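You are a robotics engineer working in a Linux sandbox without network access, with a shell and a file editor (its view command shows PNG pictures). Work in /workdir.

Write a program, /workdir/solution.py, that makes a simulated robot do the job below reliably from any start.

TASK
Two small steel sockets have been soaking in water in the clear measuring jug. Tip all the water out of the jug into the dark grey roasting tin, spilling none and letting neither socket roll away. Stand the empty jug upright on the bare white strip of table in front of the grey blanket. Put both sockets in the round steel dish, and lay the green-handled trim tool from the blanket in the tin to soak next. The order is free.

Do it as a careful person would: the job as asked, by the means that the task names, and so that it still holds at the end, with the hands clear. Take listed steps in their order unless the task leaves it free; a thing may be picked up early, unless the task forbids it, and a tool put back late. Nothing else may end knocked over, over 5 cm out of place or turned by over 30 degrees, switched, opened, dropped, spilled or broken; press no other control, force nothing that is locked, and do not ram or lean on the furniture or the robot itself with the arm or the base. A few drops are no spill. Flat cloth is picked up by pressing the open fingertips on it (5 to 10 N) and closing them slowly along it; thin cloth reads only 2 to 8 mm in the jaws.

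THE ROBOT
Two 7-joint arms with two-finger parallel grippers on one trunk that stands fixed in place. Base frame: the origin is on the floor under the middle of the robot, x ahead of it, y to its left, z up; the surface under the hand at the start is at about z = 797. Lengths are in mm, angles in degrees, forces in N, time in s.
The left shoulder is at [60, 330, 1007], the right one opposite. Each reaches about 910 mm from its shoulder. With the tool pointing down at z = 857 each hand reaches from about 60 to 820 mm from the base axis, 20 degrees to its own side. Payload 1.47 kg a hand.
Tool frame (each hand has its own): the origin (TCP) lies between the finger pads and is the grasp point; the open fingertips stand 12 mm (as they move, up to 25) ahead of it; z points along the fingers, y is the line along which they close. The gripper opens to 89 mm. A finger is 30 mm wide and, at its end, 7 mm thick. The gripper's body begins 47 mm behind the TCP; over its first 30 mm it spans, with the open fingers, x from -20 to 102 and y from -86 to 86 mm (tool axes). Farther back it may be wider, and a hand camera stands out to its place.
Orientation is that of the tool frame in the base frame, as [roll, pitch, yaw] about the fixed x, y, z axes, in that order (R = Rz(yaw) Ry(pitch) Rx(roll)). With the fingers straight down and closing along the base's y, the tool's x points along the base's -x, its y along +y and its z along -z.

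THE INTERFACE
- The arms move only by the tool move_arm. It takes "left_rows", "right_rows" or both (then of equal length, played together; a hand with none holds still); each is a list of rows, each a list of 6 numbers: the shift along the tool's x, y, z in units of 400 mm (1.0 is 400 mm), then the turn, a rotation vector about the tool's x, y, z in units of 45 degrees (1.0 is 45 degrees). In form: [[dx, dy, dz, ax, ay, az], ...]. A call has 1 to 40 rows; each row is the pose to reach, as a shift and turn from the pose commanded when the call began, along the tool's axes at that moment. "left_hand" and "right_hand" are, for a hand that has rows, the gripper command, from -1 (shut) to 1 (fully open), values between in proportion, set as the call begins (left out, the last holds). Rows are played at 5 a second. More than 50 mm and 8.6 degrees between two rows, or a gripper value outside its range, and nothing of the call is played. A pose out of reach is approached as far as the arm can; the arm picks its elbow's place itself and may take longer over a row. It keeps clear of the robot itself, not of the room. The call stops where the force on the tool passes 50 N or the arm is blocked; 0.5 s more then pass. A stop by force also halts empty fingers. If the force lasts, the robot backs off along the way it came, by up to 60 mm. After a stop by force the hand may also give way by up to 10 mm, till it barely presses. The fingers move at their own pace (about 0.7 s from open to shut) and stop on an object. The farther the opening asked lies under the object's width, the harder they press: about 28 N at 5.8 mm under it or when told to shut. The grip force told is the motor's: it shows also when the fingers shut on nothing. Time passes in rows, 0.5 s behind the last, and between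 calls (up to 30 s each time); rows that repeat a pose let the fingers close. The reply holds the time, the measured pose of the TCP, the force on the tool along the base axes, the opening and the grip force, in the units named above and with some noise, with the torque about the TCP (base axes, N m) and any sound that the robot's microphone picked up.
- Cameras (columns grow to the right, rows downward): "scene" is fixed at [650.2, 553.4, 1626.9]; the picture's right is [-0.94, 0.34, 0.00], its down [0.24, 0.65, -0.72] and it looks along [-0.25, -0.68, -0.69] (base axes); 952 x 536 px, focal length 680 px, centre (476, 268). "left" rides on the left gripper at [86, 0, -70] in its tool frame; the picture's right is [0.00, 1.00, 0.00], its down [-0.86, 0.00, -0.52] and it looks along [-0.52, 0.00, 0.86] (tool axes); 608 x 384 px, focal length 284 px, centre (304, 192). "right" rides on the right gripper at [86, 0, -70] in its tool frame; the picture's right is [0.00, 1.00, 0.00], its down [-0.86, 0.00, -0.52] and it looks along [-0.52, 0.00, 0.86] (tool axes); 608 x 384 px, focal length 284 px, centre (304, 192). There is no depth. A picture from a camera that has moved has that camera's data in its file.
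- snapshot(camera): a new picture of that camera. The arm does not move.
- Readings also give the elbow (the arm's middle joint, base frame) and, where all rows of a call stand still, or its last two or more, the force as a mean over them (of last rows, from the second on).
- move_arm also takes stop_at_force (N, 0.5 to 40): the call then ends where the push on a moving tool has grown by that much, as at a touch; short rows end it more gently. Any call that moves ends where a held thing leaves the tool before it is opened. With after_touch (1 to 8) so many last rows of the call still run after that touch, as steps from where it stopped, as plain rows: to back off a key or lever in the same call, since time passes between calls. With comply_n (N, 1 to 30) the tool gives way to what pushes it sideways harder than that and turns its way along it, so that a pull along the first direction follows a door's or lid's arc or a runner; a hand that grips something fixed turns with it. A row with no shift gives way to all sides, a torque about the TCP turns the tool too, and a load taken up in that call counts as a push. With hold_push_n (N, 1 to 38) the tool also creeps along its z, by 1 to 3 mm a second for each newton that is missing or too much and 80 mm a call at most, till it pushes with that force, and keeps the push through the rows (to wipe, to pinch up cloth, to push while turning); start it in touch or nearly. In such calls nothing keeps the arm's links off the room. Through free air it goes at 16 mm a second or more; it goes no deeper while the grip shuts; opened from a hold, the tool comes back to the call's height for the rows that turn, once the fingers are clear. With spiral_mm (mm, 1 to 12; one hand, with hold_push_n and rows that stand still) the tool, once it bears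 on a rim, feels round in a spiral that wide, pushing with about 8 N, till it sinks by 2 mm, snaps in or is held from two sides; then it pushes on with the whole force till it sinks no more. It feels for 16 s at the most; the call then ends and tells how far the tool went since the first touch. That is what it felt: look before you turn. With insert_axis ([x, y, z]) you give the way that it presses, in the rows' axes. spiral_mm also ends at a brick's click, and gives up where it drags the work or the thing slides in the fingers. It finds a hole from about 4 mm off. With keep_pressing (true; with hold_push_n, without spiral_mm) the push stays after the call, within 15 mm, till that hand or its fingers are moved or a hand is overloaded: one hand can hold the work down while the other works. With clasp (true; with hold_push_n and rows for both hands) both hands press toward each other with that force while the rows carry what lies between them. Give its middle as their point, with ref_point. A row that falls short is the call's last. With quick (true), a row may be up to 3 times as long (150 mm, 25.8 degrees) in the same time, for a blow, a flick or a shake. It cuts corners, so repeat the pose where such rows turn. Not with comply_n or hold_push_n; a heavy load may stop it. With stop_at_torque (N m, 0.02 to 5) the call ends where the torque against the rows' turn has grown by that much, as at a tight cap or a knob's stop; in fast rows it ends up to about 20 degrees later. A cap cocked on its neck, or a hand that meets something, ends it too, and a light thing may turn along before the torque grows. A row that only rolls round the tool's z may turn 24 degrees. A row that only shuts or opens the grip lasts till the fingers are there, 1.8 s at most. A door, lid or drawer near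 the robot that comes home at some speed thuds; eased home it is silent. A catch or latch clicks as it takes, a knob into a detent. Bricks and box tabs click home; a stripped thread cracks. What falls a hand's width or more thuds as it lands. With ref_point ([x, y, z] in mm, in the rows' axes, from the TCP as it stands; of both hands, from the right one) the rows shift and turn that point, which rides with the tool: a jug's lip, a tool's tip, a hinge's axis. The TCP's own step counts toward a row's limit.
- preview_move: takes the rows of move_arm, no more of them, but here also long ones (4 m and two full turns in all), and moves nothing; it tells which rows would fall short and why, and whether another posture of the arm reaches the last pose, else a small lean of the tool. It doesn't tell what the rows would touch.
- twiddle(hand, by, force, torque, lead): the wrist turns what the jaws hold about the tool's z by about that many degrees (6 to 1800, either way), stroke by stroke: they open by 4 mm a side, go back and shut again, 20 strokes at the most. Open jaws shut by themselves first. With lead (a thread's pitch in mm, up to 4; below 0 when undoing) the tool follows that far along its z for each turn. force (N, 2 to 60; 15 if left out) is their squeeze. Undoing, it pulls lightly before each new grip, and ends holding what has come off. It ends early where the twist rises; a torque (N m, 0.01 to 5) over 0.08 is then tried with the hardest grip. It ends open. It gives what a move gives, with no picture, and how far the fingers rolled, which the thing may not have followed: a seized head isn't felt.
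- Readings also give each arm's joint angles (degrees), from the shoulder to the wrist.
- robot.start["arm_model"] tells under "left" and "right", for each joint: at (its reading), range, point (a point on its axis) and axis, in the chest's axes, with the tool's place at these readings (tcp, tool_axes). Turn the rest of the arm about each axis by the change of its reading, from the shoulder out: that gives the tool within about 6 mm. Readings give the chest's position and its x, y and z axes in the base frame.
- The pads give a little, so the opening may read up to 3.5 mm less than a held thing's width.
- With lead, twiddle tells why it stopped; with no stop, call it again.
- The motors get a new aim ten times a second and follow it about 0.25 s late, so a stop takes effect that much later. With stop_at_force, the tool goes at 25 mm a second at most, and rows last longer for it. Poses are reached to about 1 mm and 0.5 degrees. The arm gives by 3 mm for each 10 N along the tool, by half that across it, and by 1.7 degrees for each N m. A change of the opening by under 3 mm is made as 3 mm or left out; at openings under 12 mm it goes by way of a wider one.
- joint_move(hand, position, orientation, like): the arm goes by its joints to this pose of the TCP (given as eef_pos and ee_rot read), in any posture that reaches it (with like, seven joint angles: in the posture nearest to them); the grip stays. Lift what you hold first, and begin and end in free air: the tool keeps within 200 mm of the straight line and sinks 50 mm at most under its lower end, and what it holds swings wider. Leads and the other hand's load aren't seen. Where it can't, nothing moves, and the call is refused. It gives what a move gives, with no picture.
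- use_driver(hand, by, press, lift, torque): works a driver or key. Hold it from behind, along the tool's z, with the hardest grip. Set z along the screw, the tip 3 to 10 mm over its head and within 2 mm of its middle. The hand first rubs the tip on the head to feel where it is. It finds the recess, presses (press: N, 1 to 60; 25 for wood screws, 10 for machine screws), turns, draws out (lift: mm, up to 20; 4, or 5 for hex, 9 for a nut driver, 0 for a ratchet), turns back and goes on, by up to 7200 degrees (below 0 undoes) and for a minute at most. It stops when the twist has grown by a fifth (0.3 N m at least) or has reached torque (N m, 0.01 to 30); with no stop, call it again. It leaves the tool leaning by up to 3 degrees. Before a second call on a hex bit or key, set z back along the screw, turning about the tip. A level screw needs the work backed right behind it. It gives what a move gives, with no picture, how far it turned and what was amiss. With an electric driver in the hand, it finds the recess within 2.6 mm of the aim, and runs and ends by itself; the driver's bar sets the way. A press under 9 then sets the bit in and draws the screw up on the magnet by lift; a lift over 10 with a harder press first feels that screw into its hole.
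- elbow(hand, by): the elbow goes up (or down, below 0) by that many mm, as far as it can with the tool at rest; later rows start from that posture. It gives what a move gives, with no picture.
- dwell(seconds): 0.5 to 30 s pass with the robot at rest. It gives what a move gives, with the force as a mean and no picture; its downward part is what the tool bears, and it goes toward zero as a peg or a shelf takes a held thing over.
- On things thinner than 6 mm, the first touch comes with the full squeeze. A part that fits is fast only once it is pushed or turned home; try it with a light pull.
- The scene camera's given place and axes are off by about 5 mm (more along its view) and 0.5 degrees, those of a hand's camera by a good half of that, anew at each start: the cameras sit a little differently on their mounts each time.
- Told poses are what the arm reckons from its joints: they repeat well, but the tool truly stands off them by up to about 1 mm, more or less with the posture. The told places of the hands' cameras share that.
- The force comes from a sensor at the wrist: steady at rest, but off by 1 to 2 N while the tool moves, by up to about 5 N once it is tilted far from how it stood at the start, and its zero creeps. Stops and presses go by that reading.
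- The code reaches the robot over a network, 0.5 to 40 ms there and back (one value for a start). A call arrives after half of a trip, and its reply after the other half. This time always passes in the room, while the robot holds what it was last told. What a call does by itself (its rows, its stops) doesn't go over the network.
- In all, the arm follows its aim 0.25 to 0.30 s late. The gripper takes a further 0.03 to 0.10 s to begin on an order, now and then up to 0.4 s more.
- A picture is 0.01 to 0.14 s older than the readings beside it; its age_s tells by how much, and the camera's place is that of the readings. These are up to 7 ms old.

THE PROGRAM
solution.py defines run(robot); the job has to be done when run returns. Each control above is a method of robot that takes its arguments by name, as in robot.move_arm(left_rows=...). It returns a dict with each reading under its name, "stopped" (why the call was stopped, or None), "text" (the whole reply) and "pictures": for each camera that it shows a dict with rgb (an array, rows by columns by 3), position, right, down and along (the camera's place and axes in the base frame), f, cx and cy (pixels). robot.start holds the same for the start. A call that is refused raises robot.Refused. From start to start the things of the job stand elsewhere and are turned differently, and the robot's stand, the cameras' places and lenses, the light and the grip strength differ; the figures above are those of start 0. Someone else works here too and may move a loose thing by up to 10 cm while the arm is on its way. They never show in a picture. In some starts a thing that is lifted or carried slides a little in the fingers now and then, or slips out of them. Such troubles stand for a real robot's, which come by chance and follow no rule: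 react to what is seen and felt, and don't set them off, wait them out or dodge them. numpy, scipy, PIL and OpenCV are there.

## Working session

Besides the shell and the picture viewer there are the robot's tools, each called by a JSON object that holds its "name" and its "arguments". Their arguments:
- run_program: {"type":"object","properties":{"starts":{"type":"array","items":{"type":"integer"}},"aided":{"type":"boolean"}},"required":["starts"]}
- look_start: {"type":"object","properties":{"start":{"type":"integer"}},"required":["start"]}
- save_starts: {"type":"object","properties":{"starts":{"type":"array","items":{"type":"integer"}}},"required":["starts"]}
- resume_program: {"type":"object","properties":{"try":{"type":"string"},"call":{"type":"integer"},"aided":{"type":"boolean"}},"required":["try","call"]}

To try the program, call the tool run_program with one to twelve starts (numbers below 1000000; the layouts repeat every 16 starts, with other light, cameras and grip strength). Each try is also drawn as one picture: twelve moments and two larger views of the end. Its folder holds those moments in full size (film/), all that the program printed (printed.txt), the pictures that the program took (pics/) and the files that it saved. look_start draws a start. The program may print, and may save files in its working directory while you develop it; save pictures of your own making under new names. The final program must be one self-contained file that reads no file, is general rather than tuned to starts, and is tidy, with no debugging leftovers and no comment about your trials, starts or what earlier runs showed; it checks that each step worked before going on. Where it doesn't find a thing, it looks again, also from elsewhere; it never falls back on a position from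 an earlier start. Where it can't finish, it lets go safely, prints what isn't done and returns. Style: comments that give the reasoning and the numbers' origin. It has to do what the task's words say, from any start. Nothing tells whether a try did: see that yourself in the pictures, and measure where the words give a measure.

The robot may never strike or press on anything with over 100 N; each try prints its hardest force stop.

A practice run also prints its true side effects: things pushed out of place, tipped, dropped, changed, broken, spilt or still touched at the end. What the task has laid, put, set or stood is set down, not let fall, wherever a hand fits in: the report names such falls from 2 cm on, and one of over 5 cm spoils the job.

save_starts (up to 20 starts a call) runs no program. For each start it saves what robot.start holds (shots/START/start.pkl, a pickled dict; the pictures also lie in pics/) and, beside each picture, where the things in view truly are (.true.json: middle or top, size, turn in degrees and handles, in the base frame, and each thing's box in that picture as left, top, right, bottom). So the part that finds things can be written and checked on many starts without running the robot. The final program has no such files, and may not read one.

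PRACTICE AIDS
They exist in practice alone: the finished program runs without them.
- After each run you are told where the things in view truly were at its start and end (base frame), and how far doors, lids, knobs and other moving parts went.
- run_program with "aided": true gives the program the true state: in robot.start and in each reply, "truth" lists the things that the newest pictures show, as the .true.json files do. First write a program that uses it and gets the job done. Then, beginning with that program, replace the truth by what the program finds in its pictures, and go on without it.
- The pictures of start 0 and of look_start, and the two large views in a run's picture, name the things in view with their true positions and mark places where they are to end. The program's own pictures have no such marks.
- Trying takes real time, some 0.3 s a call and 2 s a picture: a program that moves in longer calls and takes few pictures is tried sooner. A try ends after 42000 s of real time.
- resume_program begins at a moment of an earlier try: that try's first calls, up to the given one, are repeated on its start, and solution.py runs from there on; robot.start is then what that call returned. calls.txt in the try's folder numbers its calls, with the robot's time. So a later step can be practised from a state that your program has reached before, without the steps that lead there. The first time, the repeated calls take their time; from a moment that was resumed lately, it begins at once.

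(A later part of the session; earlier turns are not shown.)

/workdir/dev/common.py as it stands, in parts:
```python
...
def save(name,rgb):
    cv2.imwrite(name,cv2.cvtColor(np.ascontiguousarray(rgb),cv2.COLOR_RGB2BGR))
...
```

```bash
cd /workdir; ls runs | tail -2; cat runs/010*/printed.txt | cut -c1-170 | head -300
```

```text
009_start24
010_start25
[3s cpu0]    joint_move left [ 309.9  560.9 1176.7] w 88.9 F [-0.3  0.   0. ] 
[7s cpu0]    joint_move right [ 353.8 -199.5 1126.5] w 88.9 F [-0.1  0.5  0.3] 
[8s cpu0]    move_arm right [ 354.  -200.6 1125.5] w 88.9 F [-0.3  0.7  0.1] 
[8s cpu0] pic 0 survey right tcp [ 354.  -200.6 1125.5]
[11s cpu0]    move_arm right [ 604.3  -99.6 1126.4] w 88.9 F [ 0.  -0.3  0.4] 
[11s cpu0] pic 1 survey right tcp [ 604.3  -99.6 1126.4]
[14s cpu0]    move_arm right [ 405.   200.5 1126.6] w 88.9 F [0.  0.4 0.5] 
[14s cpu1] pic 2 survey right tcp [ 405.   200.5 1126.6]
[14s cpu4]    fit tin 300 [343.4 -83.4  84.1] 0.84
[14s cpu7]    fit tin 300 [357.2 -84.4  84.1] 0.40
[14s cpu9]    fit tin 300 [343.1 -83.1  83.8] 0.66
[14s cpu9]    fit dish 300 [631.2  58.1   0. ] 0.48
[14s cpu9]    fit dish 300 [631.2  59.1   0. ] 0.77
[14s cpu10]    fit dish 300 [631.9  59.1   0. ] 0.78
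[14s cpu11]    fit jug 300 [506.2  65.6  84. ] 0.30
[14s cpu13]    fit jug 300 [ 683.4 -364.7  135.8] 0.30
[14s cpu15]    fit jug 300 [448.1 220.   92.2] 0.65
[14s cpu15]    fit trim tool 25 [ 590.5 -207.7   47.8] 0.27
[14s cpu15]    fit trim tool 25 [ 627.5 -187.8   31.6] 0.59
[14s cpu15] > jug_step
[31s cpu15]    move_arm right [ 294.8  -83.5 1035.8] w 88.9 F [-0.5  0.   0. ] 
[31s cpu15] pic 3 find-jug_step right tcp [ 294.8  -83.5 1035.8]
[31s cpu16]    fit tin 130 [343.1 -82.5  84.1] 0.88
[35s cpu16]    move_arm right [ 336.2 -462.6 1126.6] w 88.9 F [-0.1 -0.3  0.2] 
[35s cpu16] pic 4 free_spots-jug_step right tcp [ 336.2 -462.6 1126.6]
[40s cpu16]    move_arm right [ 401.3  219.6 1034.1] w 88.9 F [0.1 0.3 0.2] 
[40s cpu16] pic 5 find-jug_step right tcp [ 401.3  219.6 1034.1]
[40s cpu17]    fit jug 130 [449.1 219.4  90.8] 0.54
[43s cpu17]    move_arm right [450.5 143.3 976.2] w 77.9 F [ 0.  -0.6  0.6] 
[44s cpu17]    dwell right [450.5 143.3 976.1] w 77.9 F [ 0.2 -0.6  0.4] 
[44s cpu17] pic 6 confirm-jug_step right tcp [450.5 143.3 976.1]
[44s cpu17]    fit jug 5 [448.1 220.6  88.5] 0.40
[44s cpu17]    fit jug 120 [448.1 220.6  88.5] 0.40
[44s cpu17] > take
[51s cpu17]    move_arm right [449.4 143.8 904.4] w 50.2 F [0.5 0.6 0.7] 
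[53s cpu17] > pour
[53s cpu17] > bring
[58s cpu18] pic 7 bring-pour right tcp [ 348.7 -184.4 1023.3]
[58s cpu18]    fit tin 5 [343.1 -82.8  84.1] 0.69
[58s cpu18]    fit tin 120 [343.1 -82.8  84.1] 0.69
[83s cpu18]    dwell right [343.6 -70.9 996.6] w 49.8 F [-0.3  0.1 -1.5] 
[90s cpu18]    dwell right [ 333.7 -184.6  985.8] w 49.0 F [-0.6  0.  -1.4] 
[94s cpu19] > set_down
[99s cpu19]    move_arm right [ 377.1 -478.3  909.7] w 49.0 F [ 0.1  0.  -0.8] stopped in row 17 (right hand): the force on the tool changed by as much as was asked; the 
[100s cpu19]    move_arm right [ 377.3 -478.7  909.6] w 49.0 F [-0.5  0.6  0.4] stopped in row 3 (right hand): the force on the tool changed by as much as was asked; the 
[102s cpu19]    move_arm right [ 377.2 -478.6  909.5] w 77.5 F [-0.2  0.2  0.4] 
[104s cpu19] > jug_step
[107s cpu19]    move_arm right [ 329.4 -401.5 1037. ] w 88.9 F [-0.1  0.1  0.4] 
[107s cpu19] pic 8 find-jug_step right tcp [ 329.4 -401.5 1037. ]
[107s cpu19]    fit jug 130 [ 375.6 -402.5   86.2] 0.56
[107s cpu20]    sockets jug_step [] max 0.08
[107s cpu20] > socket_step
[111s cpu20]    move_arm right [524.9  27.5 979.2] w 88.9 F [-0.1 -0.1  0.9] 
[111s cpu20] pic 9 find-socket_step right tcp [524.9  27.5 979.2]
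[111s cpu20]    fit dish 130 [632.5  60.    0. ] 0.82
[111s cpu20]    sockets socket_step [] max 0.21
[115s cpu20]    move_arm right [ 295.2  -82.3 1036.9] w 88.9 F [0.1 0.  0.8] 
[115s cpu20] pic 10 find-next_socket right tcp [ 295.2  -82.3 1036.9]
[115s cpu20]    fit tin 130 [342.8 -82.5  84.1] 0.86
[117s cpu21]    move_arm right [309.8 -37.7 966.6] w 88.9 F [-0.3  0.5  0.4] 
[117s cpu21] pic 11 close_look-next_socket right tcp [309.8 -37.7 966.6]
[122s cpu21]    joint_move right [ 300.8 -129.  1047.4] w 88.9 F [0.  0.  0.1] 
[123s cpu21]    move_arm right [ 299.9 -129.2  963.6] w 88.9 F [-0.5  0.5  0.5] 
[123s cpu21] pic 12 close_look-next_socket right tcp [ 299.9 -129.2  963.6]
[126s cpu21]    move_arm right [279.4 -81.1 954.2] w 88.9 F [-0.1  0.7  0.6] 
[126s cpu21] pic 13 close_look-next_socket right tcp [279.4 -81.1 954.2]
[126s cpu21]    sockets close_look [([339.0, -72.0, 813.0], 0.61), ([367.0, -28.0, 813.0], 0.46)] max 0.62
[131s cpu21]    move_arm right [337.4 -72.7 886.3] w 53.6 F [-0.1 -0.3  0.2] 
[131s cpu21] pic 14 socket_step right tcp [337.4 -72.7 886.3]
[131s cpu21]    fit tin 5 [342.8 -83.1  84.4] 0.47
[131s cpu21]    fit tin 120 [342.8 -83.1  84.4] 0.47
[131s cpu21]    sockets socket_step [([337.0, -76.0, 813.0], 0.67)] max 0.67
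[131s cpu21] > take
[137s cpu21]    move_arm right [339.1 -72.6 827.2] w 23.9 F [-0.3  0.   0.3] 
[139s cpu22] > bring
[143s cpu22] pic 15 bring-socket_step right tcp [645.7  69.4 915.1]
[143s cpu22]    fit dish 5 [632.5  60.3   0. ] 0.68
[143s cpu22]    fit dish 120 [632.5  60.3   0. ] 0.68
[143s cpu22] > set_down
[149s cpu22]    move_arm right [646.   69.4 841.4] w 23.9 F [-0.4  0.1  1.3] stopped in row 19 (right hand): the force on the tool changed by as much as was asked; the co
[150s cpu22]    move_arm right [646.   69.4 841.4] w 37.6 F [-0.2  0.1  0.5] 
[152s cpu22] > socket_step
[159s cpu22]    joint_move right [ 524.8   28.7 1046.9] w 37.6 F [-0.1  0.1  0.2] 
[160s cpu22]    move_arm right [524.6  28.2 978.8] w 88.9 F [-0.3  0.2  0.3] 
[160s cpu22] pic 16 find-socket_step right tcp [524.6  28.2 978.8]
[160s cpu22]    fit dish 130 [632.5  60.3   0. ] 0.81
[160s cpu22]    sockets socket_step [([636.0, 64.0, 824.0], 0.61), ([658.0, 76.0, 824.0], 0.59)] max 0.68
[164s cpu22]    move_arm right [ 294.7  -81.9 1037.1] w 88.9 F [-0.6  0.1  0.2] 
[164s cpu22] pic 17 find-next_socket right tcp [ 294.7  -81.9 1037.1]
[164s cpu23]    fit tin 130 [343.1 -82.5  84.1] 0.85
[167s cpu23]    move_arm right [310.7 -38.3 967.5] w 88.9 F [0.2 0.2 0.5] 
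[167s cpu23] pic 18 close_look-next_socket right tcp [310.7 -38.3 967.5]
[172s cpu23]    joint_move right [ 301.2 -129.  1046.5] w 88.9 F [-0.2  0.3  0.2] 
[173s cpu23]    move_arm right [ 299.4 -128.3  964.7] w 88.9 F [-0.2 -0.1  0.2] 
[173s cpu23] pic 19 close_look-next_socket right tcp [ 299.4 -128.3  964.7]
[176s cpu23]    move_arm right [280.  -80.9 955.1] w 88.9 F [-0.3  0.2  0.1] 
[176s cpu23] pic 20 close_look-next_socket right tcp [280.  -80.9 955.1]
[176s cpu23]    sockets close_look [([367.0, -26.0, 813.0], 0.42)] max 0.42
[181s cpu24]    move_arm right [367.4 -26.7 886.9] w 54.0 F [-0.2  0.  -0.1] 
[181s cpu24] pic 21 socket_step right tcp [367.4 -26.7 886.9]
[181s cpu24]    fit tin 5 [344.1 -81.6  84.4] 0.71
[181s cpu24]    fit tin 120 [344.1 -81.6  84.4] 0.71
[181s cpu24]    sockets socket_step [([369.0, -24.0, 813.0], 0.73)] max 0.73
[181s cpu24] > take
[187s cpu24]    move_arm right [366.8 -26.7 827. ] w 26.2 F [-0.2  0.3  0. ] 
[189s cpu24] > bring
[193s cpu24] pic 22 bring-socket_step right tcp [605.6  43.3 914.4]
[193s cpu24]    fit dish 5 [632.8  60.9   0. ] 0.77
[193s cpu24]    fit dish 120 [632.8  60.9   0. ] 0.77
[193s cpu24] > set_down
[198s cpu24]    move_arm right [606.1  42.1 839.5] w 25.8 F [0.2 0.1 0.1] stopped in row 20 (right hand): the force on the tool changed by as much as was asked; the comma
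[200s cpu24]    move_arm right [606.1  42.2 839.5] w 39.9 F [ 0.  -0.2  0. ] 
[202s cpu24] > socket_step
[209s cpu25]    joint_move right [ 524.9   29.  1046.3] w 39.9 F [-0.1  0.3 -0.4] 
[210s cpu25]    move_arm right [524.6  29.1 979.8] w 88.9 F [-0.3  0.4 -0.1] 
[210s cpu25] pic 23 find-socket_step right tcp [524.6  29.1 979.8]
[210s cpu25]    fit dish 130 [632.5  60.    0. ] 0.82
[210s cpu25]    sockets socket_step [([646.0, 70.0, 824.0], 0.68), ([604.0, 40.0, 824.0], 0.63)] max 0.68
[210s cpu25] > tool_step
[214s cpu25]    move_arm right [ 294.9  -82.9 1037.2] w 88.9 F [-0.4  0.7 -0.1] 
[214s cpu25] pic 24 find-tool_step right tcp [ 294.9  -82.9 1037.2]
[214s cpu26]    fit tin 130 [343.1 -82.8  84.1] 0.86
[218s cpu26]    move_arm right [ 579.8 -187.5 1036.6] w 88.9 F [-0.1  0.1 -0.9] 
[218s cpu26] pic 25 find-tool_step right tcp [ 579.8 -187.5 1036.6]
[218s cpu26]    fit trim tool 25 [ 630.7 -184.5   31.2] 0.55
[221s cpu26]    move_arm right [ 630.4 -184.   887.6] w 54.0 F [-0.4  0.2  0. ] 
[221s cpu26] pic 26 confirm-tool_step right tcp [ 630.4 -184.   887.6]
[221s cpu26]    fit trim tool 5 [ 630.1 -184.8   31.2] 0.48
[221s cpu26]    fit trim tool 120 [ 630.1 -184.8   31.2] 0.48
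[221s cpu26] > take
[227s cpu26]    move_arm right [ 630.7 -184.9  828.4] w 33.8 F [-0.1 -0.1  0.2] 
[229s cpu27] > bring
[233s cpu27] pic 27 bring-tool_step right tcp [ 311.5 -137.6  933.1]
[233s cpu27]    fit tin 5 [343.8 -82.5  84.4] 0.68
[233s cpu27]    fit tin 120 [343.8 -82.5  84.4] 0.68
[233s cpu27] > set_down
[239s cpu27]    move_arm right [ 311.  -137.6  832.1] w 33.8 F [-0.3  0.1 -1.5] stopped in row 18 (right hand): the force on the tool changed by as much as was asked; the
[240s cpu27]    move_arm right [ 311.7 -137.6  829.6] w 33.8 F [-0.2  0.5 -0.1] stopped in row 4 (right hand): the force on the tool changed by as much as was asked; the 
[242s cpu27]    move_arm right [ 310.9 -138.   829.8] w 50.5 F [ 0.1  0.2 -0.3] 
[244s cpu27] > tool_step
[248s cpu27]    move_arm right [ 294.9  -82.7 1036.7] w 88.9 F [-0.1  0.2 -0.7] 
[248s cpu27] pic 28 find-tool_step right tcp [ 294.9  -82.7 1036.7]
[248s cpu28]    fit tin 130 [343.1 -82.8  84.1] 0.86
[250s cpu28]    move_arm right [ 262.9 -137.8 1036.9] w 88.9 F [-0.2  0.4  0.1] 
[250s cpu28] pic 29 find-tool_step right tcp [ 262.9 -137.8 1036.9]
[250s cpu28]    fit trim tool 25 [ 310.8 -137.    60. ] 0.54
[250s cpu28] > jug_step
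[253s cpu28]    move_arm right [ 327.7 -403.  1037.1] w 88.9 F [-0.4  0.6 -0.3] 
[253s cpu28] pic 30 find-jug_step right tcp [ 327.7 -403.  1037.1]
[253s cpu29]    fit jug 130 [ 375.9 -402.5   86.2] 0.57
[253s cpu29] > socket_step
[258s cpu29]    move_arm right [524.   29.5 980.4] w 88.9 F [-0.2  0.3  0. ] 
[258s cpu29] pic 31 find-socket_step right tcp [524.   29.5 980.4]
[258s cpu29]    fit dish 130 [632.5  60.3   0. ] 0.82
[258s cpu29]    sockets socket_step [([646.0, 68.0, 824.0], 0.69), ([604.0, 40.0, 824.0], 0.62)] max 0.70
[258s cpu29] > tool_step
[262s cpu29]    move_arm right [ 294.6  -82.3 1036.5] w 88.9 F [ 0.1  0.5 -0.5] 
[262s cpu29] pic 32 find-tool_step right tcp [ 294.6  -82.3 1036.5]
[262s cpu30]    fit tin 130 [343.1 -82.8  84.1] 0.86
[264s cpu30]    move_arm right [ 263.5 -137.  1036.7] w 88.9 F [-0.3  0.4  0. ] 
[264s cpu30] pic 33 find-tool_step right tcp [ 263.5 -137.  1036.7]
[264s cpu30]    fit trim tool 25 [ 312.5 -138.5   60.9] 0.54
Done: tip the jug out into the tin and stand it on the strip
Done: put both sockets in the dish
Done: lay the trim tool in the tin
```

```bash
cd /workdir; ls -la --time-style=full-iso runs/010_start25 | head -50; ls -la --time-style=full-iso runs/010_start25/film runs/010_start25/pics | head -40; cat runs/010_start25/calls.txt | sed -n 15,45p | cut -c1-200
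```

```text
total 24848
drwxr-xr-x  4 agent agent    4096 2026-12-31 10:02:41.787691824 +0000 .
drwxr-xr-x 19 agent agent    4096 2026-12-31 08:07:33.619400449 +0000 ..
-rw-r--r--  1 agent agent    2630 1970-01-01 00:00:00.000000000 +0000 calls.txt
drwxr-xr-x  2 agent agent    4096 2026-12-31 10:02:41.707691821 +0000 film
-rw-r--r--  1 agent agent 1395145 1970-01-01 00:00:00.000000000 +0000 film.png
drwxr-xr-x  2 agent agent    4096 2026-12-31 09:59:12.400553948 +0000 pics
-rw-r--r--  1 agent agent   11180 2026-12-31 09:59:12.491682996 +0000 printed.txt
-rw-r--r--  1 agent agent   59064 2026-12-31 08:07:33.628173716 +0000 solution.py
-rw-r--r--  1 agent agent  701132 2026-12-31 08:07:41.384251703 +0000 w00_survey.pkl
-rw-r--r--  1 agent agent  701132 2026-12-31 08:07:43.858667883 +0000 w01_survey.pkl
-rw-r--r--  1 agent agent  701132 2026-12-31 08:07:46.834445961 +0000 w02_survey.pkl
-rw-r--r--  1 agent agent  701381 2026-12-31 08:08:12.379001692 +0000 w03_find-jug_step.pkl
-rw-r--r--  1 agent agent  701381 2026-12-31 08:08:16.354101786 +0000 w04_free_spots-jug_step.pkl
-rw-r--r--  1 agent agent  701381 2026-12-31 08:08:20.938470845 +0000 w05_find-jug_step.pkl
-rw-r--r--  1 agent agent  701381 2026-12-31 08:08:25.081354938 +0000 w06_confirm-jug_step.pkl
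-rw-r--r--  1 agent agent  701321 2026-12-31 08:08:52.616081562 +0000 w07_bring-pour.pkl
-rw-r--r--  1 agent agent  701381 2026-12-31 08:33:36.004679144 +0000 w08_find-jug_step.pkl
-rw-r--r--  1 agent agent  701381 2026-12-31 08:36:07.127848565 +0000 w09_find-socket_step.pkl
-rw-r--r--  1 agent agent  701381 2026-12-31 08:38:22.503507103 +0000 w10_find-next_socket.pkl
-rw-r--r--  1 agent agent  701381 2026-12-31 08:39:36.890031179 +0000 w11_close_look-next_socket.pkl
-rw-r--r--  1 agent agent  701381 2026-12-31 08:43:01.952769691 +0000 w12_close_look-next_socket.pkl
-rw-r--r--  1 agent agent  701381 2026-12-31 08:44:44.772485143 +0000 w13_close_look-next_socket.pkl
-rw-r--r--  1 agent agent  701381 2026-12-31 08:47:16.332858678 +0000 w14_socket_step.pkl
-rw-r--r--  1 agent agent  701381 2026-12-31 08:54:09.264075739 +0000 w15_bring-socket_step.pkl
-rw-r--r--  1 agent agent  701381 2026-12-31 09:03:59.092595287 +0000 w16_find-socket_step.pkl
-rw-r--r--  1 agent agent  701381 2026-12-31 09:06:14.517483320 +0000 w17_find-next_socket.pkl
-rw-r--r--  1 agent agent  701381 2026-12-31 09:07:33.767736204 +0000 w18_close_look-next_socket.pkl
-rw-r--r--  1 agent agent  701381 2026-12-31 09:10:58.036340708 +0000 w19_close_look-next_socket.pkl
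-rw-r--r--  1 agent agent  701381 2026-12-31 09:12:31.545222551 +0000 w20_close_look-next_socket.pkl
-rw-r--r--  1 agent agent  701381 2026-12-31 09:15:20.812944071 +0000 w21_socket_step.pkl
-rw-r--r--  1 agent agent  701381 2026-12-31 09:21:34.084878235 +0000 w22_bring-socket_step.pkl
-rw-r--r--  1 agent agent  701381 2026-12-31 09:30:41.881514500 +0000 w23_find-socket_step.pkl
-rw-r--r--  1 agent agent  701381 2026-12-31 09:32:47.796736331 +0000 w24_find-tool_step.pkl
-rw-r--r--  1 agent agent  701381 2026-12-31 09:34:51.039981592 +0000 w25_find-tool_step.pkl
-rw-r--r--  1 agent agent  701381 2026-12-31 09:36:31.601977609 +0000 w26_confirm-tool_step.pkl
-rw-r--r--  1 agent agent  701315 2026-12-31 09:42:49.255946518 +0000 w27_bring-tool_step.pkl
-rw-r--r--  1 agent agent  701381 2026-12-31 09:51:23.087663198 +0000 w28_find-tool_step.pkl
-rw-r--r--  1 agent agent  701381 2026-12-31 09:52:32.452931303 +0000 w29_find-tool_step.pkl
-rw-r--r--  1 agent agent  701381 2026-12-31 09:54:05.717853801 +0000 w30_find-jug_step.pkl
-rw-r--r--  1 agent agent  701381 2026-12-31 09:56:20.023876934 +0000 w31_find-socket_step.pkl
-rw-r--r--  1 agent agent  701381 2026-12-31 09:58:15.137180370 +0000 w32_find-tool_step.pkl
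-rw-r--r--  1 agent agent  701381 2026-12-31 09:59:12.411682993 +0000 w33_find-tool_step.pkl
runs/010_start25/film:
total 3012
drwxr-xr-x 2 agent agent   4096 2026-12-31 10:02:41.707691821 +0000 .
drwxr-xr-x 4 agent agent   4096 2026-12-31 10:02:41.787691824 +0000 ..
-rw-r--r-- 1 agent agent 316838 1970-01-01 00:00:00.000000000 +0000 00_0s.png
-rw-r--r-- 1 agent agent 246843 1970-01-01 00:00:00.000000000 +0000 01_31s.png
-rw-r--r-- 1 agent agent 245346 1970-01-01 00:00:00.000000000 +0000 02_49s.png
-rw-r--r-- 1 agent agent 246624 1970-01-01 00:00:00.000000000 +0000 03_77s.png
-rw-r--r-- 1 agent agent 247835 1970-01-01 00:00:00.000000000 +0000 04_94s.png
-rw-r--r-- 1 agent agent 248004 1970-01-01 00:00:00.000000000 +0000 05_105s.png
-rw-r--r-- 1 agent agent 247354 1970-01-01 00:00:00.000000000 +0000 06_125s.png
-rw-r--r-- 1 agent agent 246597 1970-01-01 00:00:00.000000000 +0000 07_143s.png
-rw-r--r-- 1 agent agent 247436 1970-01-01 00:00:00.000000000 +0000 08_169s.png
-rw-r--r-- 1 agent agent 244593 1970-01-01 00:00:00.000000000 +0000 09_203s.png
-rw-r--r-- 1 agent agent 246501 1970-01-01 00:00:00.000000000 +0000 10_233s.png
-rw-r--r-- 1 agent agent 264016 1970-01-01 00:00:00.000000000 +0000 11_264s.png

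runs/010_start25/pics:
total 12836
drwxr-xr-x 2 agent agent   4096 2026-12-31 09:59:12.400553948 +0000 .
drwxr-xr-x 4 agent agent   4096 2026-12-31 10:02:41.787691824 +0000 ..
-rw-r--r-- 1 agent agent    194 1970-01-01 00:00:00.000000000 +0000 000_left.json
-rw-r--r-- 1 agent agent 369956 1970-01-01 00:00:00.000000000 +0000 000_left.png
-rw-r--r-- 1 agent agent    194 1970-01-01 00:00:00.000000000 +0000 000_right.json
-rw-r--r-- 1 agent agent 378329 1970-01-01 00:00:00.000000000 +0000 000_right.png
-rw-r--r-- 1 agent agent    193 1970-01-01 00:00:00.000000000 +0000 000_scene.json
-rw-r--r-- 1 agent agent 838763 1970-01-01 00:00:00.000000000 +0000 000_scene.png
-rw-r--r-- 1 agent agent    197 1970-01-01 00:00:00.000000000 +0000 005_right.json
-rw-r--r-- 1 agent agent 329661 1970-01-01 00:00:00.000000000 +0000 005_right.png
-rw-r--r-- 1 agent agent    197 1970-01-01 00:00:00.000000000 +0000 007_right.json
-rw-r--r-- 1 agent agent 380925 1970-01-01 00:00:00.000000000 +0000 007_right.png
-rw-r--r-- 1 agent agent    197 1970-01-01 00:00:00.000000000 +0000 010_right.json
-rw-r--r-- 1 agent agent 327639 1970-01-01 00:00:00.000000000 +0000 010_right.png
-rw-r--r-- 1 agent agent    197 1970-01-01 00:00:00.000000000 +0000 013_right.json
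-rw-r--r-- 1 agent agent 305558 1970-01-01 00:00:00.000000000 +0000 013_right.png
-rw-r--r-- 1 agent agent    194 1970-01-01 00:00:00.000000000 +0000 015_right.json
-rw-r--r-- 1 agent agent 324820 1970-01-01 00:00:00.000000000 +0000 015_right.png
-rw-r--r-- 1 agent agent    196 1970-01-01 00:00:00.000000000 +0000 018_right.json
-rw-r--r-- 1 agent agent 321335 1970-01-01 00:00:00.000000000 +0000 018_right.png
-rw-r--r-- 1 agent agent    198 1970-01-01 00:00:00.000000000 +0000 021_right.json
15 43.0 s move_arm
16 44.3 s dwell
17 44.4 s snapshot
18 49.3 s move_arm
19 51.1 s move_arm
20 53.0 s move_arm
21 57.5 s move_arm
22 57.5 s snapshot
23 62.5 s move_arm
24 71.1 s move_arm
25 72.3 s move_arm
26 77.1 s move_arm
27 80.7 s move_arm
28 83.2 s dwell
29 88.6 s move_arm
30 89.9 s dwell
31 94.0 s move_arm
32 95.3 s move_arm
33 99.3 s move_arm
34 100.4 s move_arm
35 102.2 s move_arm
36 103.8 s move_arm
37 105.0 s move_arm
38 106.8 s move_arm
39 106.9 s snapshot
40 111.2 s move_arm
41 111.2 s snapshot
42 112.5 s move_arm
43 115.1 s move_arm
44 115.1 s snapshot
45 117.3 s move_arm
```

View /workdir/runs/010_start25/film.png

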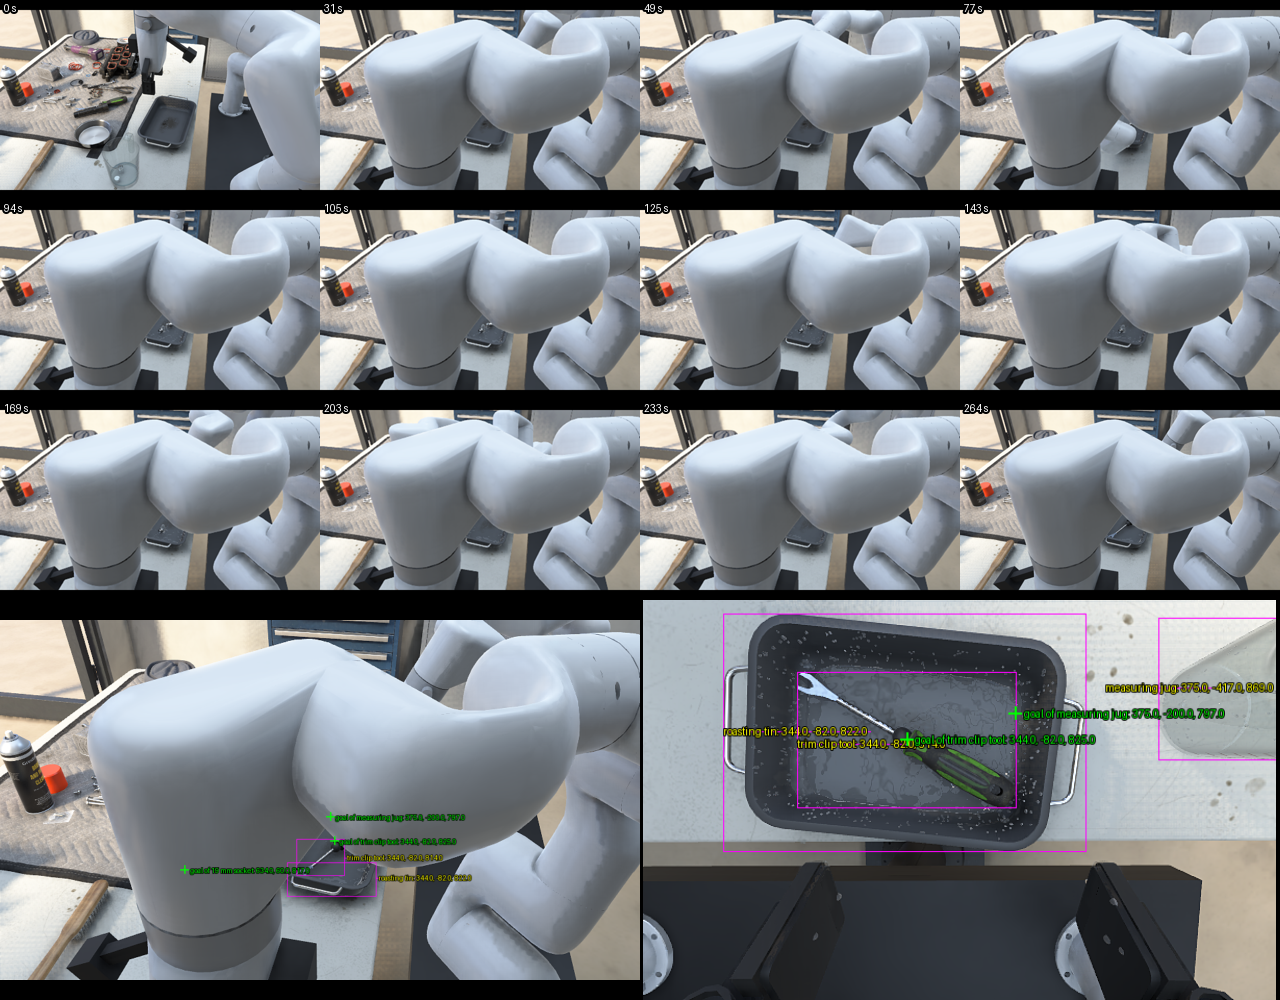

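```bash
cd /workdir; for d in runs/00[6-9]*; do echo $d $(stat -c %y $d/solution.py | cut -c12-19) $(stat -c %y $d/printed.txt | cut -c12-19) $(tail -1 $d/calls.txt); done; ls -la --time-style=full-iso runs/009_start19/*.pkl | awk '{print $7,$9}' | cut -c1-8,19-; grep -n "def pour\|def tip\|TILT\|interp" -A3 dev/t_aided.py | head -120
```

```text
runs/006_start16 01:09:32 01:09:41 3 9.0 s snapshot
runs/007_start16 01:10:13 01:40:55 58 105.8 s move_arm
runs/008_start16 01:47:40 03:03:22 114 195.2 s snapshot
runs/008_start18 01:47:40 02:48:48 93 167.3 s move_arm
runs/009_start17 03:10:51 03:10:52 71 134.0 s move_arm
runs/009_start18 03:11:18 03:11:18 114 213.3 s snapshot
runs/009_start19 03:10:50 03:10:51 112 203.9 s snapshot
runs/009_start20 03:11:18 03:11:18 118 214.8 s snapshot
runs/009_start21 03:11:13 03:11:13 124 219.8 s snapshot
runs/009_start22 03:10:52 03:10:52 117 220.1 s snapshot
runs/009_start23 03:10:51 03:10:52 112 205.4 s snapshot
runs/009_start24 03:11:18 03:11:18 117 211.8 s snapshot
03:11:00 runs/009_start19/v00_tinwide.pkl
03:11:03 runs/009_start19/v01_blanket.pkl
03:11:06 runs/009_start19/v02_jugwide.pkl
03:11:09 runs/009_start19/v03_tin.pkl
03:11:13 runs/009_start19/v04_strip.pkl
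03:11:17 runs/009_start19/v05_jug.pkl
03:11:19 runs/009_start19/v06_jugpre.pkl
03:11:23 runs/009_start19/v07_jugat.pkl
03:11:31 runs/009_start19/v08_jugheld.pkl
03:11:44 runs/009_start19/v09_prepour.pkl
03:14:04 runs/009_start19/v10_tilt45.pkl
03:52:27 runs/009_start19/v11_poured.pkl
04:20:03 runs/009_start19/v12_jugend.pkl
04:24:26 runs/009_start19/v13_wet.pkl
04:28:59 runs/009_start19/v14_wet.pkl
04:33:05 runs/009_start19/v15_wet.pkl
04:37:10 runs/009_start19/v16_wet.pkl
04:43:23 runs/009_start19/v17_sock.pkl
05:05:22 runs/009_start19/v18_sockpre.pkl
05:19:16 runs/009_start19/v19_sockheld.pkl
05:28:20 runs/009_start19/v20_overdish.pkl
05:54:33 runs/009_start19/v21_sock.pkl
05:59:01 runs/009_start19/v22_sockpre.pkl
06:05:47 runs/009_start19/v23_sockheld.pkl
06:08:29 runs/009_start19/v24_overdish.pkl
06:08:43 runs/009_start19/v25_dish.pkl
06:08:47 runs/009_start19/v26_tool.pkl
06:08:52 runs/009_start19/v27_toolpre.pkl
06:09:01 runs/009_start19/v28_toolheld.pkl
06:09:06 runs/009_start19/v29_toolover.pkl
06:09:25 runs/009_start19/v30_tinend.pkl
12:def pour_pose(tin,az,th,ahead,clear):
13-    rot=turn(heading(az+90),th)@turn(Z,az)
14-    P=(jug_points()-JUG_LIP)@rot.T+at(tin,0)+heading(az)*ahead
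15-    z=(tin_height(tin,P,8)+clear-P[:,2]).max()
--
78:    def pour(tin):
79-        az=tin[2]
80:        return [hand(*pour_pose(tin,az,th,np.interp(th,[88,100],[45,-25]),np.interp(th,[0,35,55,106,118],[75,25,14,12,50]))) for th in (0,20,35,45,55,62,69,76,82,88,94,100,106,112,118)]
81-    for k in range(3):
82-        jug=j.jug(); tin=j.tin()
83-        R.go(stand(jug,70),then=[stand(jug,0),stand(jug,80)]+pour(tin),opening=78); j.shot(R,'jugpre')
```

```bash
cd /workdir; cat dev/t_aided.py; ls dev
```

```text
import pickle,builtins
LOG=open('log.txt','w')
def print(*a): builtins.print(*a,file=LOG,flush=True)
JUG_LIP=np.array([70,0,145.]); JUG_GRIP=np.array([-78.5,0,110.])
def jug_points():
    a=np.radians(np.arange(0,360,15))[:,None]; h=np.linspace(0,145,11)[None]
    r=50+10*h/145+10*np.clip((h-115)/30,0,1)*np.clip(1-np.abs(wrap(np.degrees(a)))/35,0,1)
    return np.stack([r*np.cos(a),r*np.sin(a),h+0*a],-1).reshape(-1,3)
def tin_height(tin,P,slack):
    u,v=local(tin,P); d=box_distance(u,v,(135,89),30)+slack
    return np.clip(847+d*2.0,800,847)
def pour_pose(tin,az,th,ahead,clear):
    rot=turn(heading(az+90),th)@turn(Z,az)
    P=(jug_points()-JUG_LIP)@rot.T+at(tin,0)+heading(az)*ahead
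    z=(tin_height(tin,P,8)+clear-P[:,2]).max()
    return at(tin,z)+heading(az)*ahead-rot@JUG_LIP,rot
class Job:
    def __init__(s,robot):
        s.rig=Rig(robot); s.T={}; s.n=0; s.inh={}; s.log=[]
        s.upd(robot.start)
        call=s.rig.call
        def c(name,**k):
            r=call(name,**k); s.upd(r)
            for arm in (s.rig.right,s.rig.left):
                if arm.reading('grip_force')>8:
                    p,Rr=arm.pose
                    c=[t for t in r.get('truth',[]) if any(k in t['name'] for k in (('jug',) if arm.width>44 else ('trim','17','19'))) ]
                    if c:
                        t=min(c,key=lambda t:np.linalg.norm(np.array(t['centre'])-p)); d=Rr.T@(np.array(t['centre'])-p)
                        if 'handles' in t: d=np.r_[d,Rr.T@(np.array(t['handles'][0])-p)]
                        o=s.inh.get(t['name'])
                        if o is None or np.abs(o-d).max()>2.5: print('  INHAND',r['clock'],t['name'],d.round(),'tilt',t['tilt'],'tcp',p.round(),'w',arm.width); s.inh[t['name']]=d
            ex=[x for x in r['text'].split('\n') if not x.startswith(('left_','right_','clock','chest','left joints','right joints'))]
            if ex and name!='snapshot': print('  text:',r['clock'],[x[:130] for x in ex if 'as much as was asked' not in x] or 'touch')
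            return r
        s.rig.call=c
    def upd(s,r):
        for t in r.get('truth',[]) or []:
            o=s.T.get(t['name'])
            if o and 'centre' in t and gap(o['centre'],t['centre'])>6 and any(k in t['name'] for k in ('tin','dish','trim','jug','17','19')) and o['foot_top_z'][0]<803 and t['foot_top_z'][0]<803 and s.rig.right.reading('grip_force')<5 and s.rig.left.reading('grip_force')<5: print('  MOVED',r['clock'],t['name'],o['centre'],t['centre'],o['yaw'],t['yaw'])
            s.T[t['name']]=t
    def shot(s,arm,tag):
        v=arm.picture(); r=s.rig.last
        pickle.dump(dict(pic=r['pictures'][arm.hand],pose=v.pose,width=v.width,T=dict(s.T),seen=[t['name'] for t in r['truth']]),open(f'v{s.n:02d}_{tag}.pkl','wb')); s.n+=1
    def look(s,arm,eye,tg,tag,side=0):
        eye=np.array(eye,float);tg=np.array(tg,float); s.rig.clear_for(arm)
        C=[camera_pose(eye+X*dx,tg,side+ds) for dx in (0,40,-40,80) for ds in (0,30,-30,60,-60)]
        for i,c in enumerate(C):
            if arm.best_posture([raised(c,max(0,TRAVEL-c[0][2])),c])[0]>10: break
        if i: print('  look',tag,'alt',i)
        arm.go(c,opening=OPEN); s.shot(arm,tag)
    def place(s,n):
        t=s.T[n]; return np.array([*t['centre'][:2],t['yaw']])
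    def jug(s):
        p=s.place('measuring jug'); p[2]+=180; p[:2]+=17*heading(p[2])[:2]; return p
    def tin(s):
        p=s.place('roasting tin'); p[2]%=180; return p
def say(arm,tag):
    print(tag,arm.rig.last['clock'],arm.hand,arm.reading('eef_pos'),'F',arm.reading('contact_force'),'T',arm.reading('torque'),'w',arm.width,arm.reading('grip_force'),'q',arm.reading('joint angles').round())
def run(robot):
    import traceback
    try: run2(robot)
    except Exception: print('EXC',traceback.format_exc()[-600:])
def run2(robot):
    j=Job(robot); R=j.rig.right; L=j.rig.left
    j.look(R,(480,-220,1250),(350,-220,TABLE),'tinwide')
    j.look(R,(660,-120,1200),(660,-120,TABLE),'blanket')
    j.look(R,(480,120,1250),(420,180,TABLE),'jugwide')
    tin=j.tin()
    j.look(R,at(tin,1150)+X*70,at(tin,TABLE)-X*30,'tin')
    spot=np.array([j.T['bare table strip']['top'][0],tin[1]-320,90.])
    j.look(R,at(spot,1200)+X*100,at(spot,TABLE)-X*10,'strip')
    jug=j.jug()
    j.look(R,beside(jug,-25,0,1130),beside(jug,-25,30,TABLE),'jug')
    rg=turn(Y,-3.5)@np.column_stack([-Y,-X,-Z])
    hand=lambda o,r:(o+r@JUG_GRIP,r@rg)
    stand=lambda pl,z:hand(at(pl,TABLE+z),turn(Z,pl[2]))
    def pour(tin):
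        az=tin[2]
        return [hand(*pour_pose(tin,az,th,np.interp(th,[88,100],[45,-25]),np.interp(th,[0,35,55,106,118],[75,25,14,12,50]))) for th in (0,20,35,45,55,62,69,76,82,88,94,100,106,112,118)]
    for k in range(3):
        jug=j.jug(); tin=j.tin()
        R.go(stand(jug,70),then=[stand(jug,0),stand(jug,80)]+pour(tin),opening=78); j.shot(R,'jugpre')
        if gap(j.jug(),jug)<3: break
    say(R,'pre'); w0=R.weight()
    print('feel',R.feel(stand(jug,0),6,5)); j.shot(R,'jugat')
    print('width',R.grip(0)); 
    R.move(stand(jug,80),step=15); print('full',w0-R.weight()); say(R,'lift'); j.shot(R,'jugheld'); print('jug tilt',j.T['measuring jug']['tilt'])
    for k in range(3):
        tin=j.tin(); P=pour(tin)
        R.move((P[0][0]+[15,0,40],P[0][1]),step=20,degrees=5); j.shot(R,'prepour')
        if gap(j.tin(),tin)<3: break
    w1=R.weight()
    print('room',R.room_from_here(P))
    R.move(*P[0:4],step=15,degrees=3); j.shot(R,'tilt45'); print('jug tilt',j.T['measuring jug']['tilt'])
    R.move(*P[4:11],step=10,degrees=1.25); say(R,'th94')
    R.move(*P[11:13],step=10,degrees=.6); say(R,'th106')
    R.move(*P[13:],step=10,degrees=1); say(R,'th118'); j.rig.call('dwell',seconds=2);  print('jug tilt',j.T['measuring jug']['tilt'])
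    R.move(*[hand(*pour_pose(tin,tin[2],th,0,50)) for th in (100,80,60,40,20)],P[0],step=25,degrees=6)
    print('poured',R.weight()-w1); j.shot(R,'poured')
    spot[2]=tin[2]
    R.move(stand(spot,100),stand(spot,35),step=25); w2=R.weight()
    print('feel',R.feel(stand(spot,-6),3,2)); say(R,'stood'); R.grip(78); R.move(stand(spot,35));print('empty',R.weight()-w2); R.move(stand(spot,75),step=20)
    j.look(R,beside(spot,-25,0,1130),beside(spot,-25,30,TABLE),'jugend')
    names=['17 mm socket','19 mm socket']
    for i,(a,b) in enumerate(((70,-20),(-70,-20),(0,-90),(0,20))):
        j.look(R,beside(tin,a,b,1050),at(tin,TABLE)-X*30,'wet')
    for n in names: t=j.T[n]; print(n,np.round(local(tin,t['centre'])),t['centre'][2],t['tilt'])
    for i,n in enumerate(names):
        c=np.array(j.T[n]['centre']); o=np.array(j.T[names[1-i]]['centre']); dish=j.place('steel parts dish')
        j.look(R,at(c,990)+X*20,c,'sock')
        dish=j.place('steel parts dish')
        opts=[]
        for a in range(-90,91,15):
            r=hand_down(a); pts=np.array([c+r[:,1]*y+r[:,0]*x for y in (-31,-23,23,31) for x in (-15,0,15)])
            u,v=local(tin,pts); cl=min(-box_distance(u,v,(120,76),20).max(),np.linalg.norm((pts-o)[:,:2],axis=1).min()-15,12)
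            opts.append((cl-abs(a)*.02,a))
        cl,a=max(opts); print('clear',cl,a)
        g=(at(c,828),hand_down(a)); best=[]
        for arm in (R,L):
            for lean in (0,12,24):
                out=bearing(dish-arm.kin.shoulder)
                d=(at(dish,830)+heading(a+90)*0+heading(a)*(20 if i else -20),turn(heading(out-90),lean)@hand_down(a))
                way=[raised(g,170),g,raised(g,80),raised(d,80),d]
                best.append((min(arm.best_posture(way)[0],15)-lean*.2+(arm is R),len(best),arm,way))
        sc,kk,arm,way=max(best); print('sock plan',sc,kk)
        arm.go(raised(g,45),then=way[1:],opening=46); j.shot(arm,'sockpre')
        print('feel',arm.feel(g,5)); print('width',arm.grip(0)); say(arm,'sock')
        arm.move(way[2],step=20); j.shot(arm,'sockheld'); arm.move(way[3],step=25); j.shot(arm,'overdish')
        if gap(j.place('steel parts dish'),dish)>5:
            sh=at(j.place('steel parts dish')-dish,0); way[3:]=[(p+sh,r) for p,r in way[3:]]; arm.move(way[3])
        arm.move(raised(way[4],30)); print('feel',arm.feel(raised(way[4],-8),3,2)); say(arm,'set'); arm.grip(arm.width+14); arm.move(way[3])
    dish=j.place('steel parts dish')
    j.look(R,at(dish,1080)-unit(at(dish-R.kin.shoulder,0))*60,at(dish,TABLE),'dish',30)
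    def tool():
        p=j.place('trim clip tool'); p[2]+=122; return p
    t=tool(); j.look(R,beside(t,-30,0,1060),beside(t,-50,0,TABLE),'tool',t[2])
    for k in range(3):
        t=tool(); tin=j.tin()
        g=(beside(t,-65,0,828),hand_down(t[2])); az=tin[2]-22
        d=(beside([*tin[:2],az],-65,0,828),hand_down(az))
        R.go(raised(g,60),then=[g,raised(g,90),raised(d,90),d],opening=56); j.shot(R,'toolpre')
        if gap(tool(),t)<3: break
    print('feel',R.feel(g,5)); print('width',R.grip(0)); R.move(raised(g,90),step=15); j.shot(R,'toolheld'); R.move(raised(d,90),step=25); j.shot(R,'toolover')
    R.move(raised(d,45)); print('feel',R.feel(raised(d,-8),3,2)); say(R,'laid'); R.grip(52); R.move(raised(d,120))
    j.look(R,at(tin,1150)+X*70,at(tin,TABLE)-X*30,'tinend'); print(j.T['trim clip tool'],tin)

    return
a.png
b.png
c.png
c1.py
c2.py
c3.py
c4.py
c5.py
c6.py
c7.py
c8.py
c9.py
common.py
data.py
e1.py
e2.py
e3.py
e4.py
full.py
g0.png
g1.png
g2.png
g3.png
h0.png
k1.py
k2.py
k3.py
k4.py
k5.py
kin.py
lib.py
lib0.py
mk.sh
mkdev.sh
o1.txt
o2.txt
old_solution.py
p1_base.py
p2_view.py
p3_find.py
p4_job.py
show.py
t_aided.py
wrap.py
z0.png
```

```bash
cd /workdir; for s in 17 18 19 20 21 22 23 24; do echo $s $(ls -la --time-style=full-iso runs/009_start$s/v*.pkl | awk '{print substr($7,1,5)}' | tail -n +10 | tr '\n' ' '); done; cat > dev/sw.py <<'EOF'
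import sys,glob,pickle,os,numpy as np,cv2
from PIL import Image
def load(run,n): return pickle.load(open(glob.glob(f'/workdir/runs/{run}/w{n:02d}_*.pkl')[0],'rb'))
def grid(ims,c):
    while len(ims)%c: ims.append(np.zeros_like(ims[0]))
    return np.vstack([np.hstack(ims[i:i+c]) for i in range(0,len(ims),c)])
if __name__=='__main__':
    run=sys.argv[1]; cols=int(os.environ.get('C',2)); sc=float(os.environ.get('S',1))
    ims=[]
    for n in sys.argv[2:]:
        im=load(run,int(n))['rgb'].copy()
        if sc!=1: im=cv2.resize(im,None,fx=sc,fy=sc,interpolation=cv2.INTER_CUBIC if sc>1 else cv2.INTER_AREA)
        cv2.putText(im,n,(5,20),0,.7,(255,0,0),2); ims.append(im)
    Image.fromarray(grid(ims,cols)).save('/workdir/dev/a.png')
EOF
S=1.3 python dev/sw.py 010_start25 3 10 17 24 28 32
```

```text
17 03:11 03:14 03:51 04:19 04:26 04:36 04:41 04:56 05:02 05:13
18 03:12 03:15 03:51 04:16 04:20 04:25 04:28 04:32 04:37 04:59 05:11 05:17 05:49 06:01 06:07 06:10 06:21 06:23 06:25 06:30 06:32 06:41
19 03:11 03:14 03:52 04:20 04:24 04:28 04:33 04:37 04:43 05:05 05:19 05:28 05:54 05:59 06:05 06:08 06:08 06:08 06:08 06:09 06:09 06:09
20 03:12 03:14 03:53 04:20 04:25 04:33 04:38 04:44 04:51 05:00 05:13 05:22 05:46 05:58 06:05 06:06 06:07 06:07 06:07 06:07 06:07 06:07
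21 03:12 03:15 03:52 04:19 04:25 04:34 04:39 04:54 05:01 05:18 05:36 05:42 05:55 06:00 06:07 06:10 06:19 06:21 06:26 06:30 06:33 06:42
22 03:12 03:14 03:51 04:17 04:24 04:33 04:37 04:46 04:54 05:02 05:16 05:26 05:48 05:59 06:06 06:10 06:21 06:23 06:25 06:30 06:32 06:41
23 03:11 03:13 03:51 04:20 04:25 04:29 04:33 04:38 04:45 05:08 05:24 05:34 05:57 06:02 06:09 06:11 06:18 06:20 06:23 06:27 06:29 06:40
24 03:12 03:14 03:51 04:18 04:23 04:31 04:35 04:49 04:51 05:07 05:21 05:35 05:51 05:56 06:03 06:08 06:14 06:17 06:21 06:25 06:28 06:37
```

View /workdir/dev/a.png

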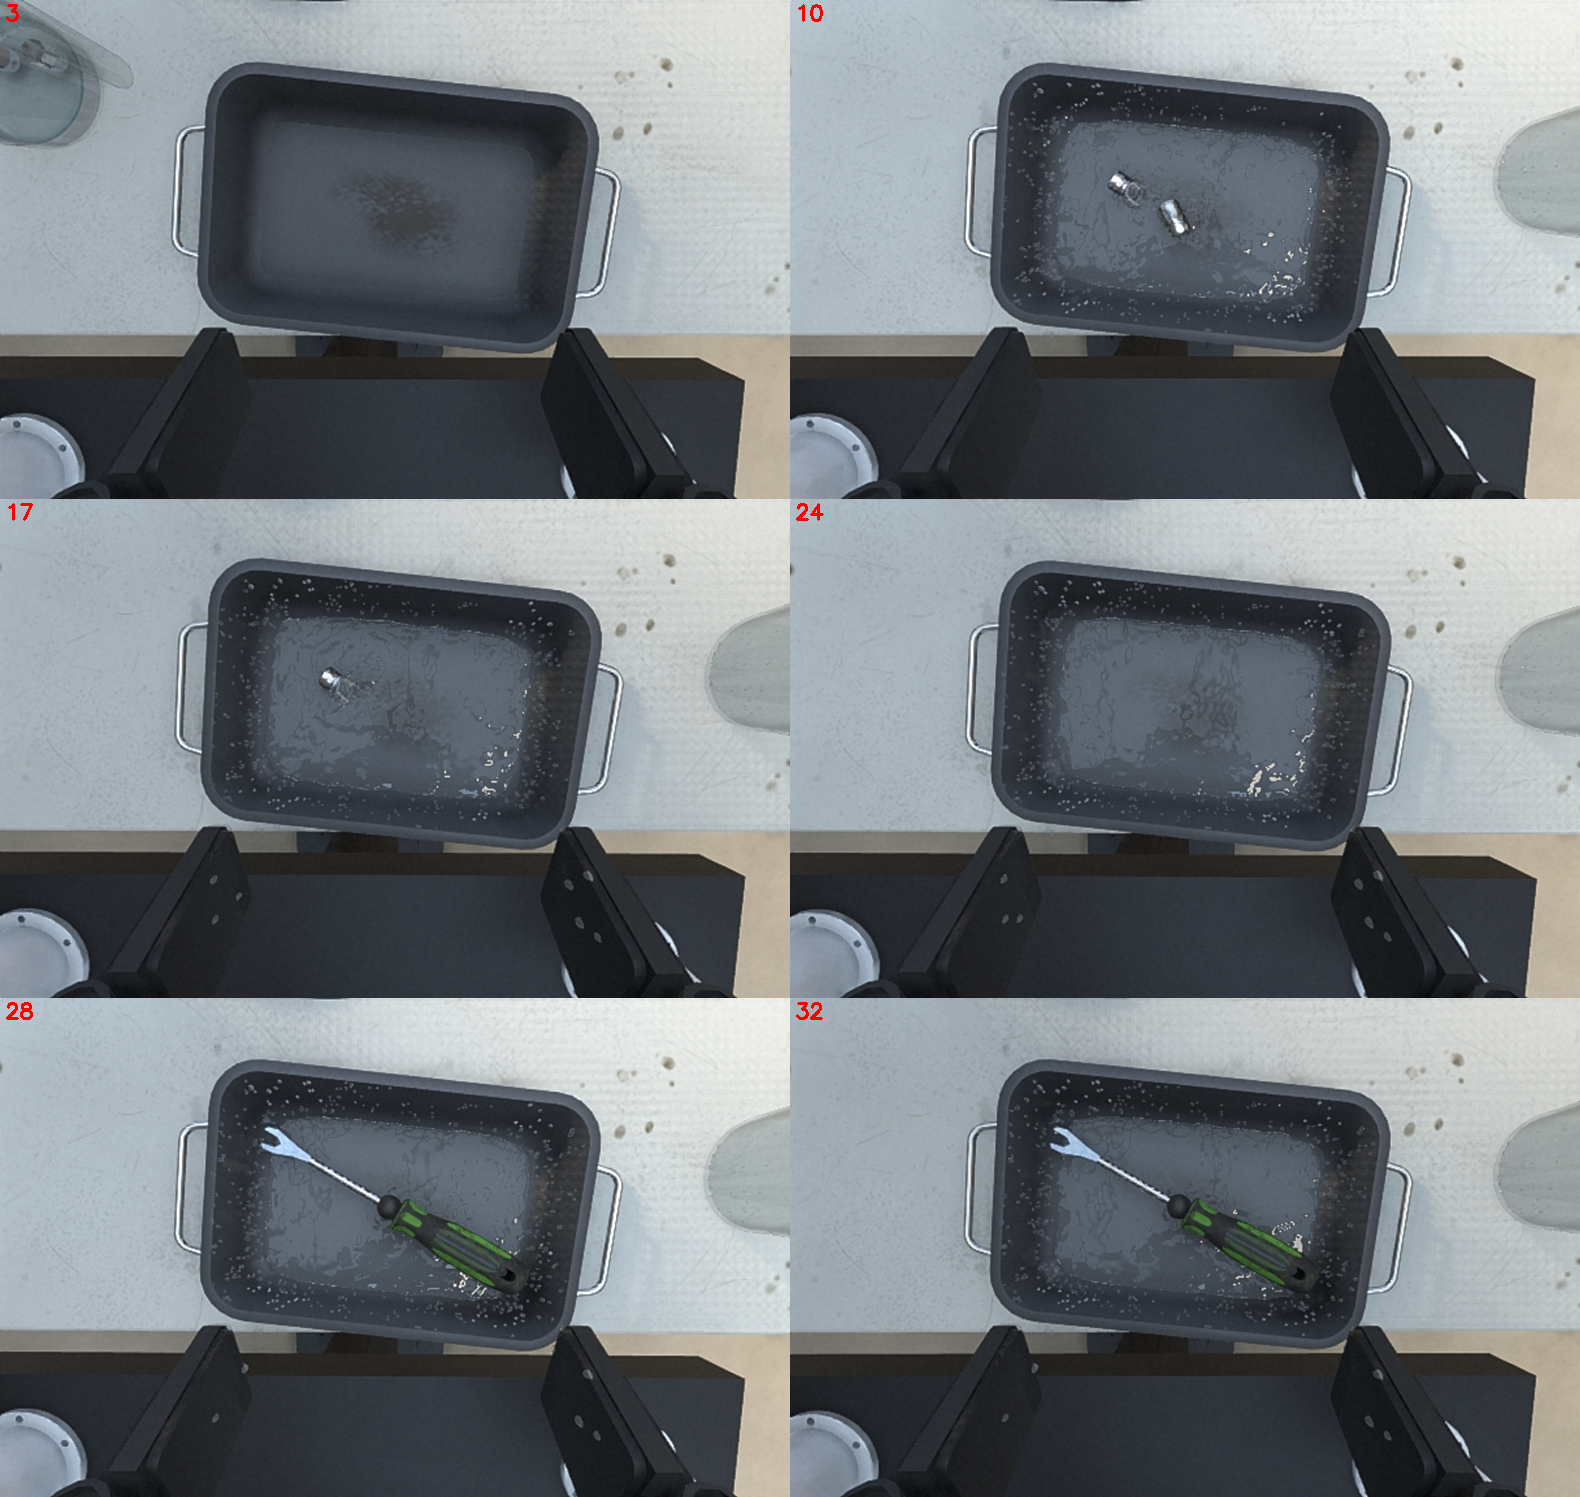

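```bash
cd /workdir; S=1.3 python dev/sw.py 010_start25 9 15 16 22 23 31
```

```text
(no output)
```

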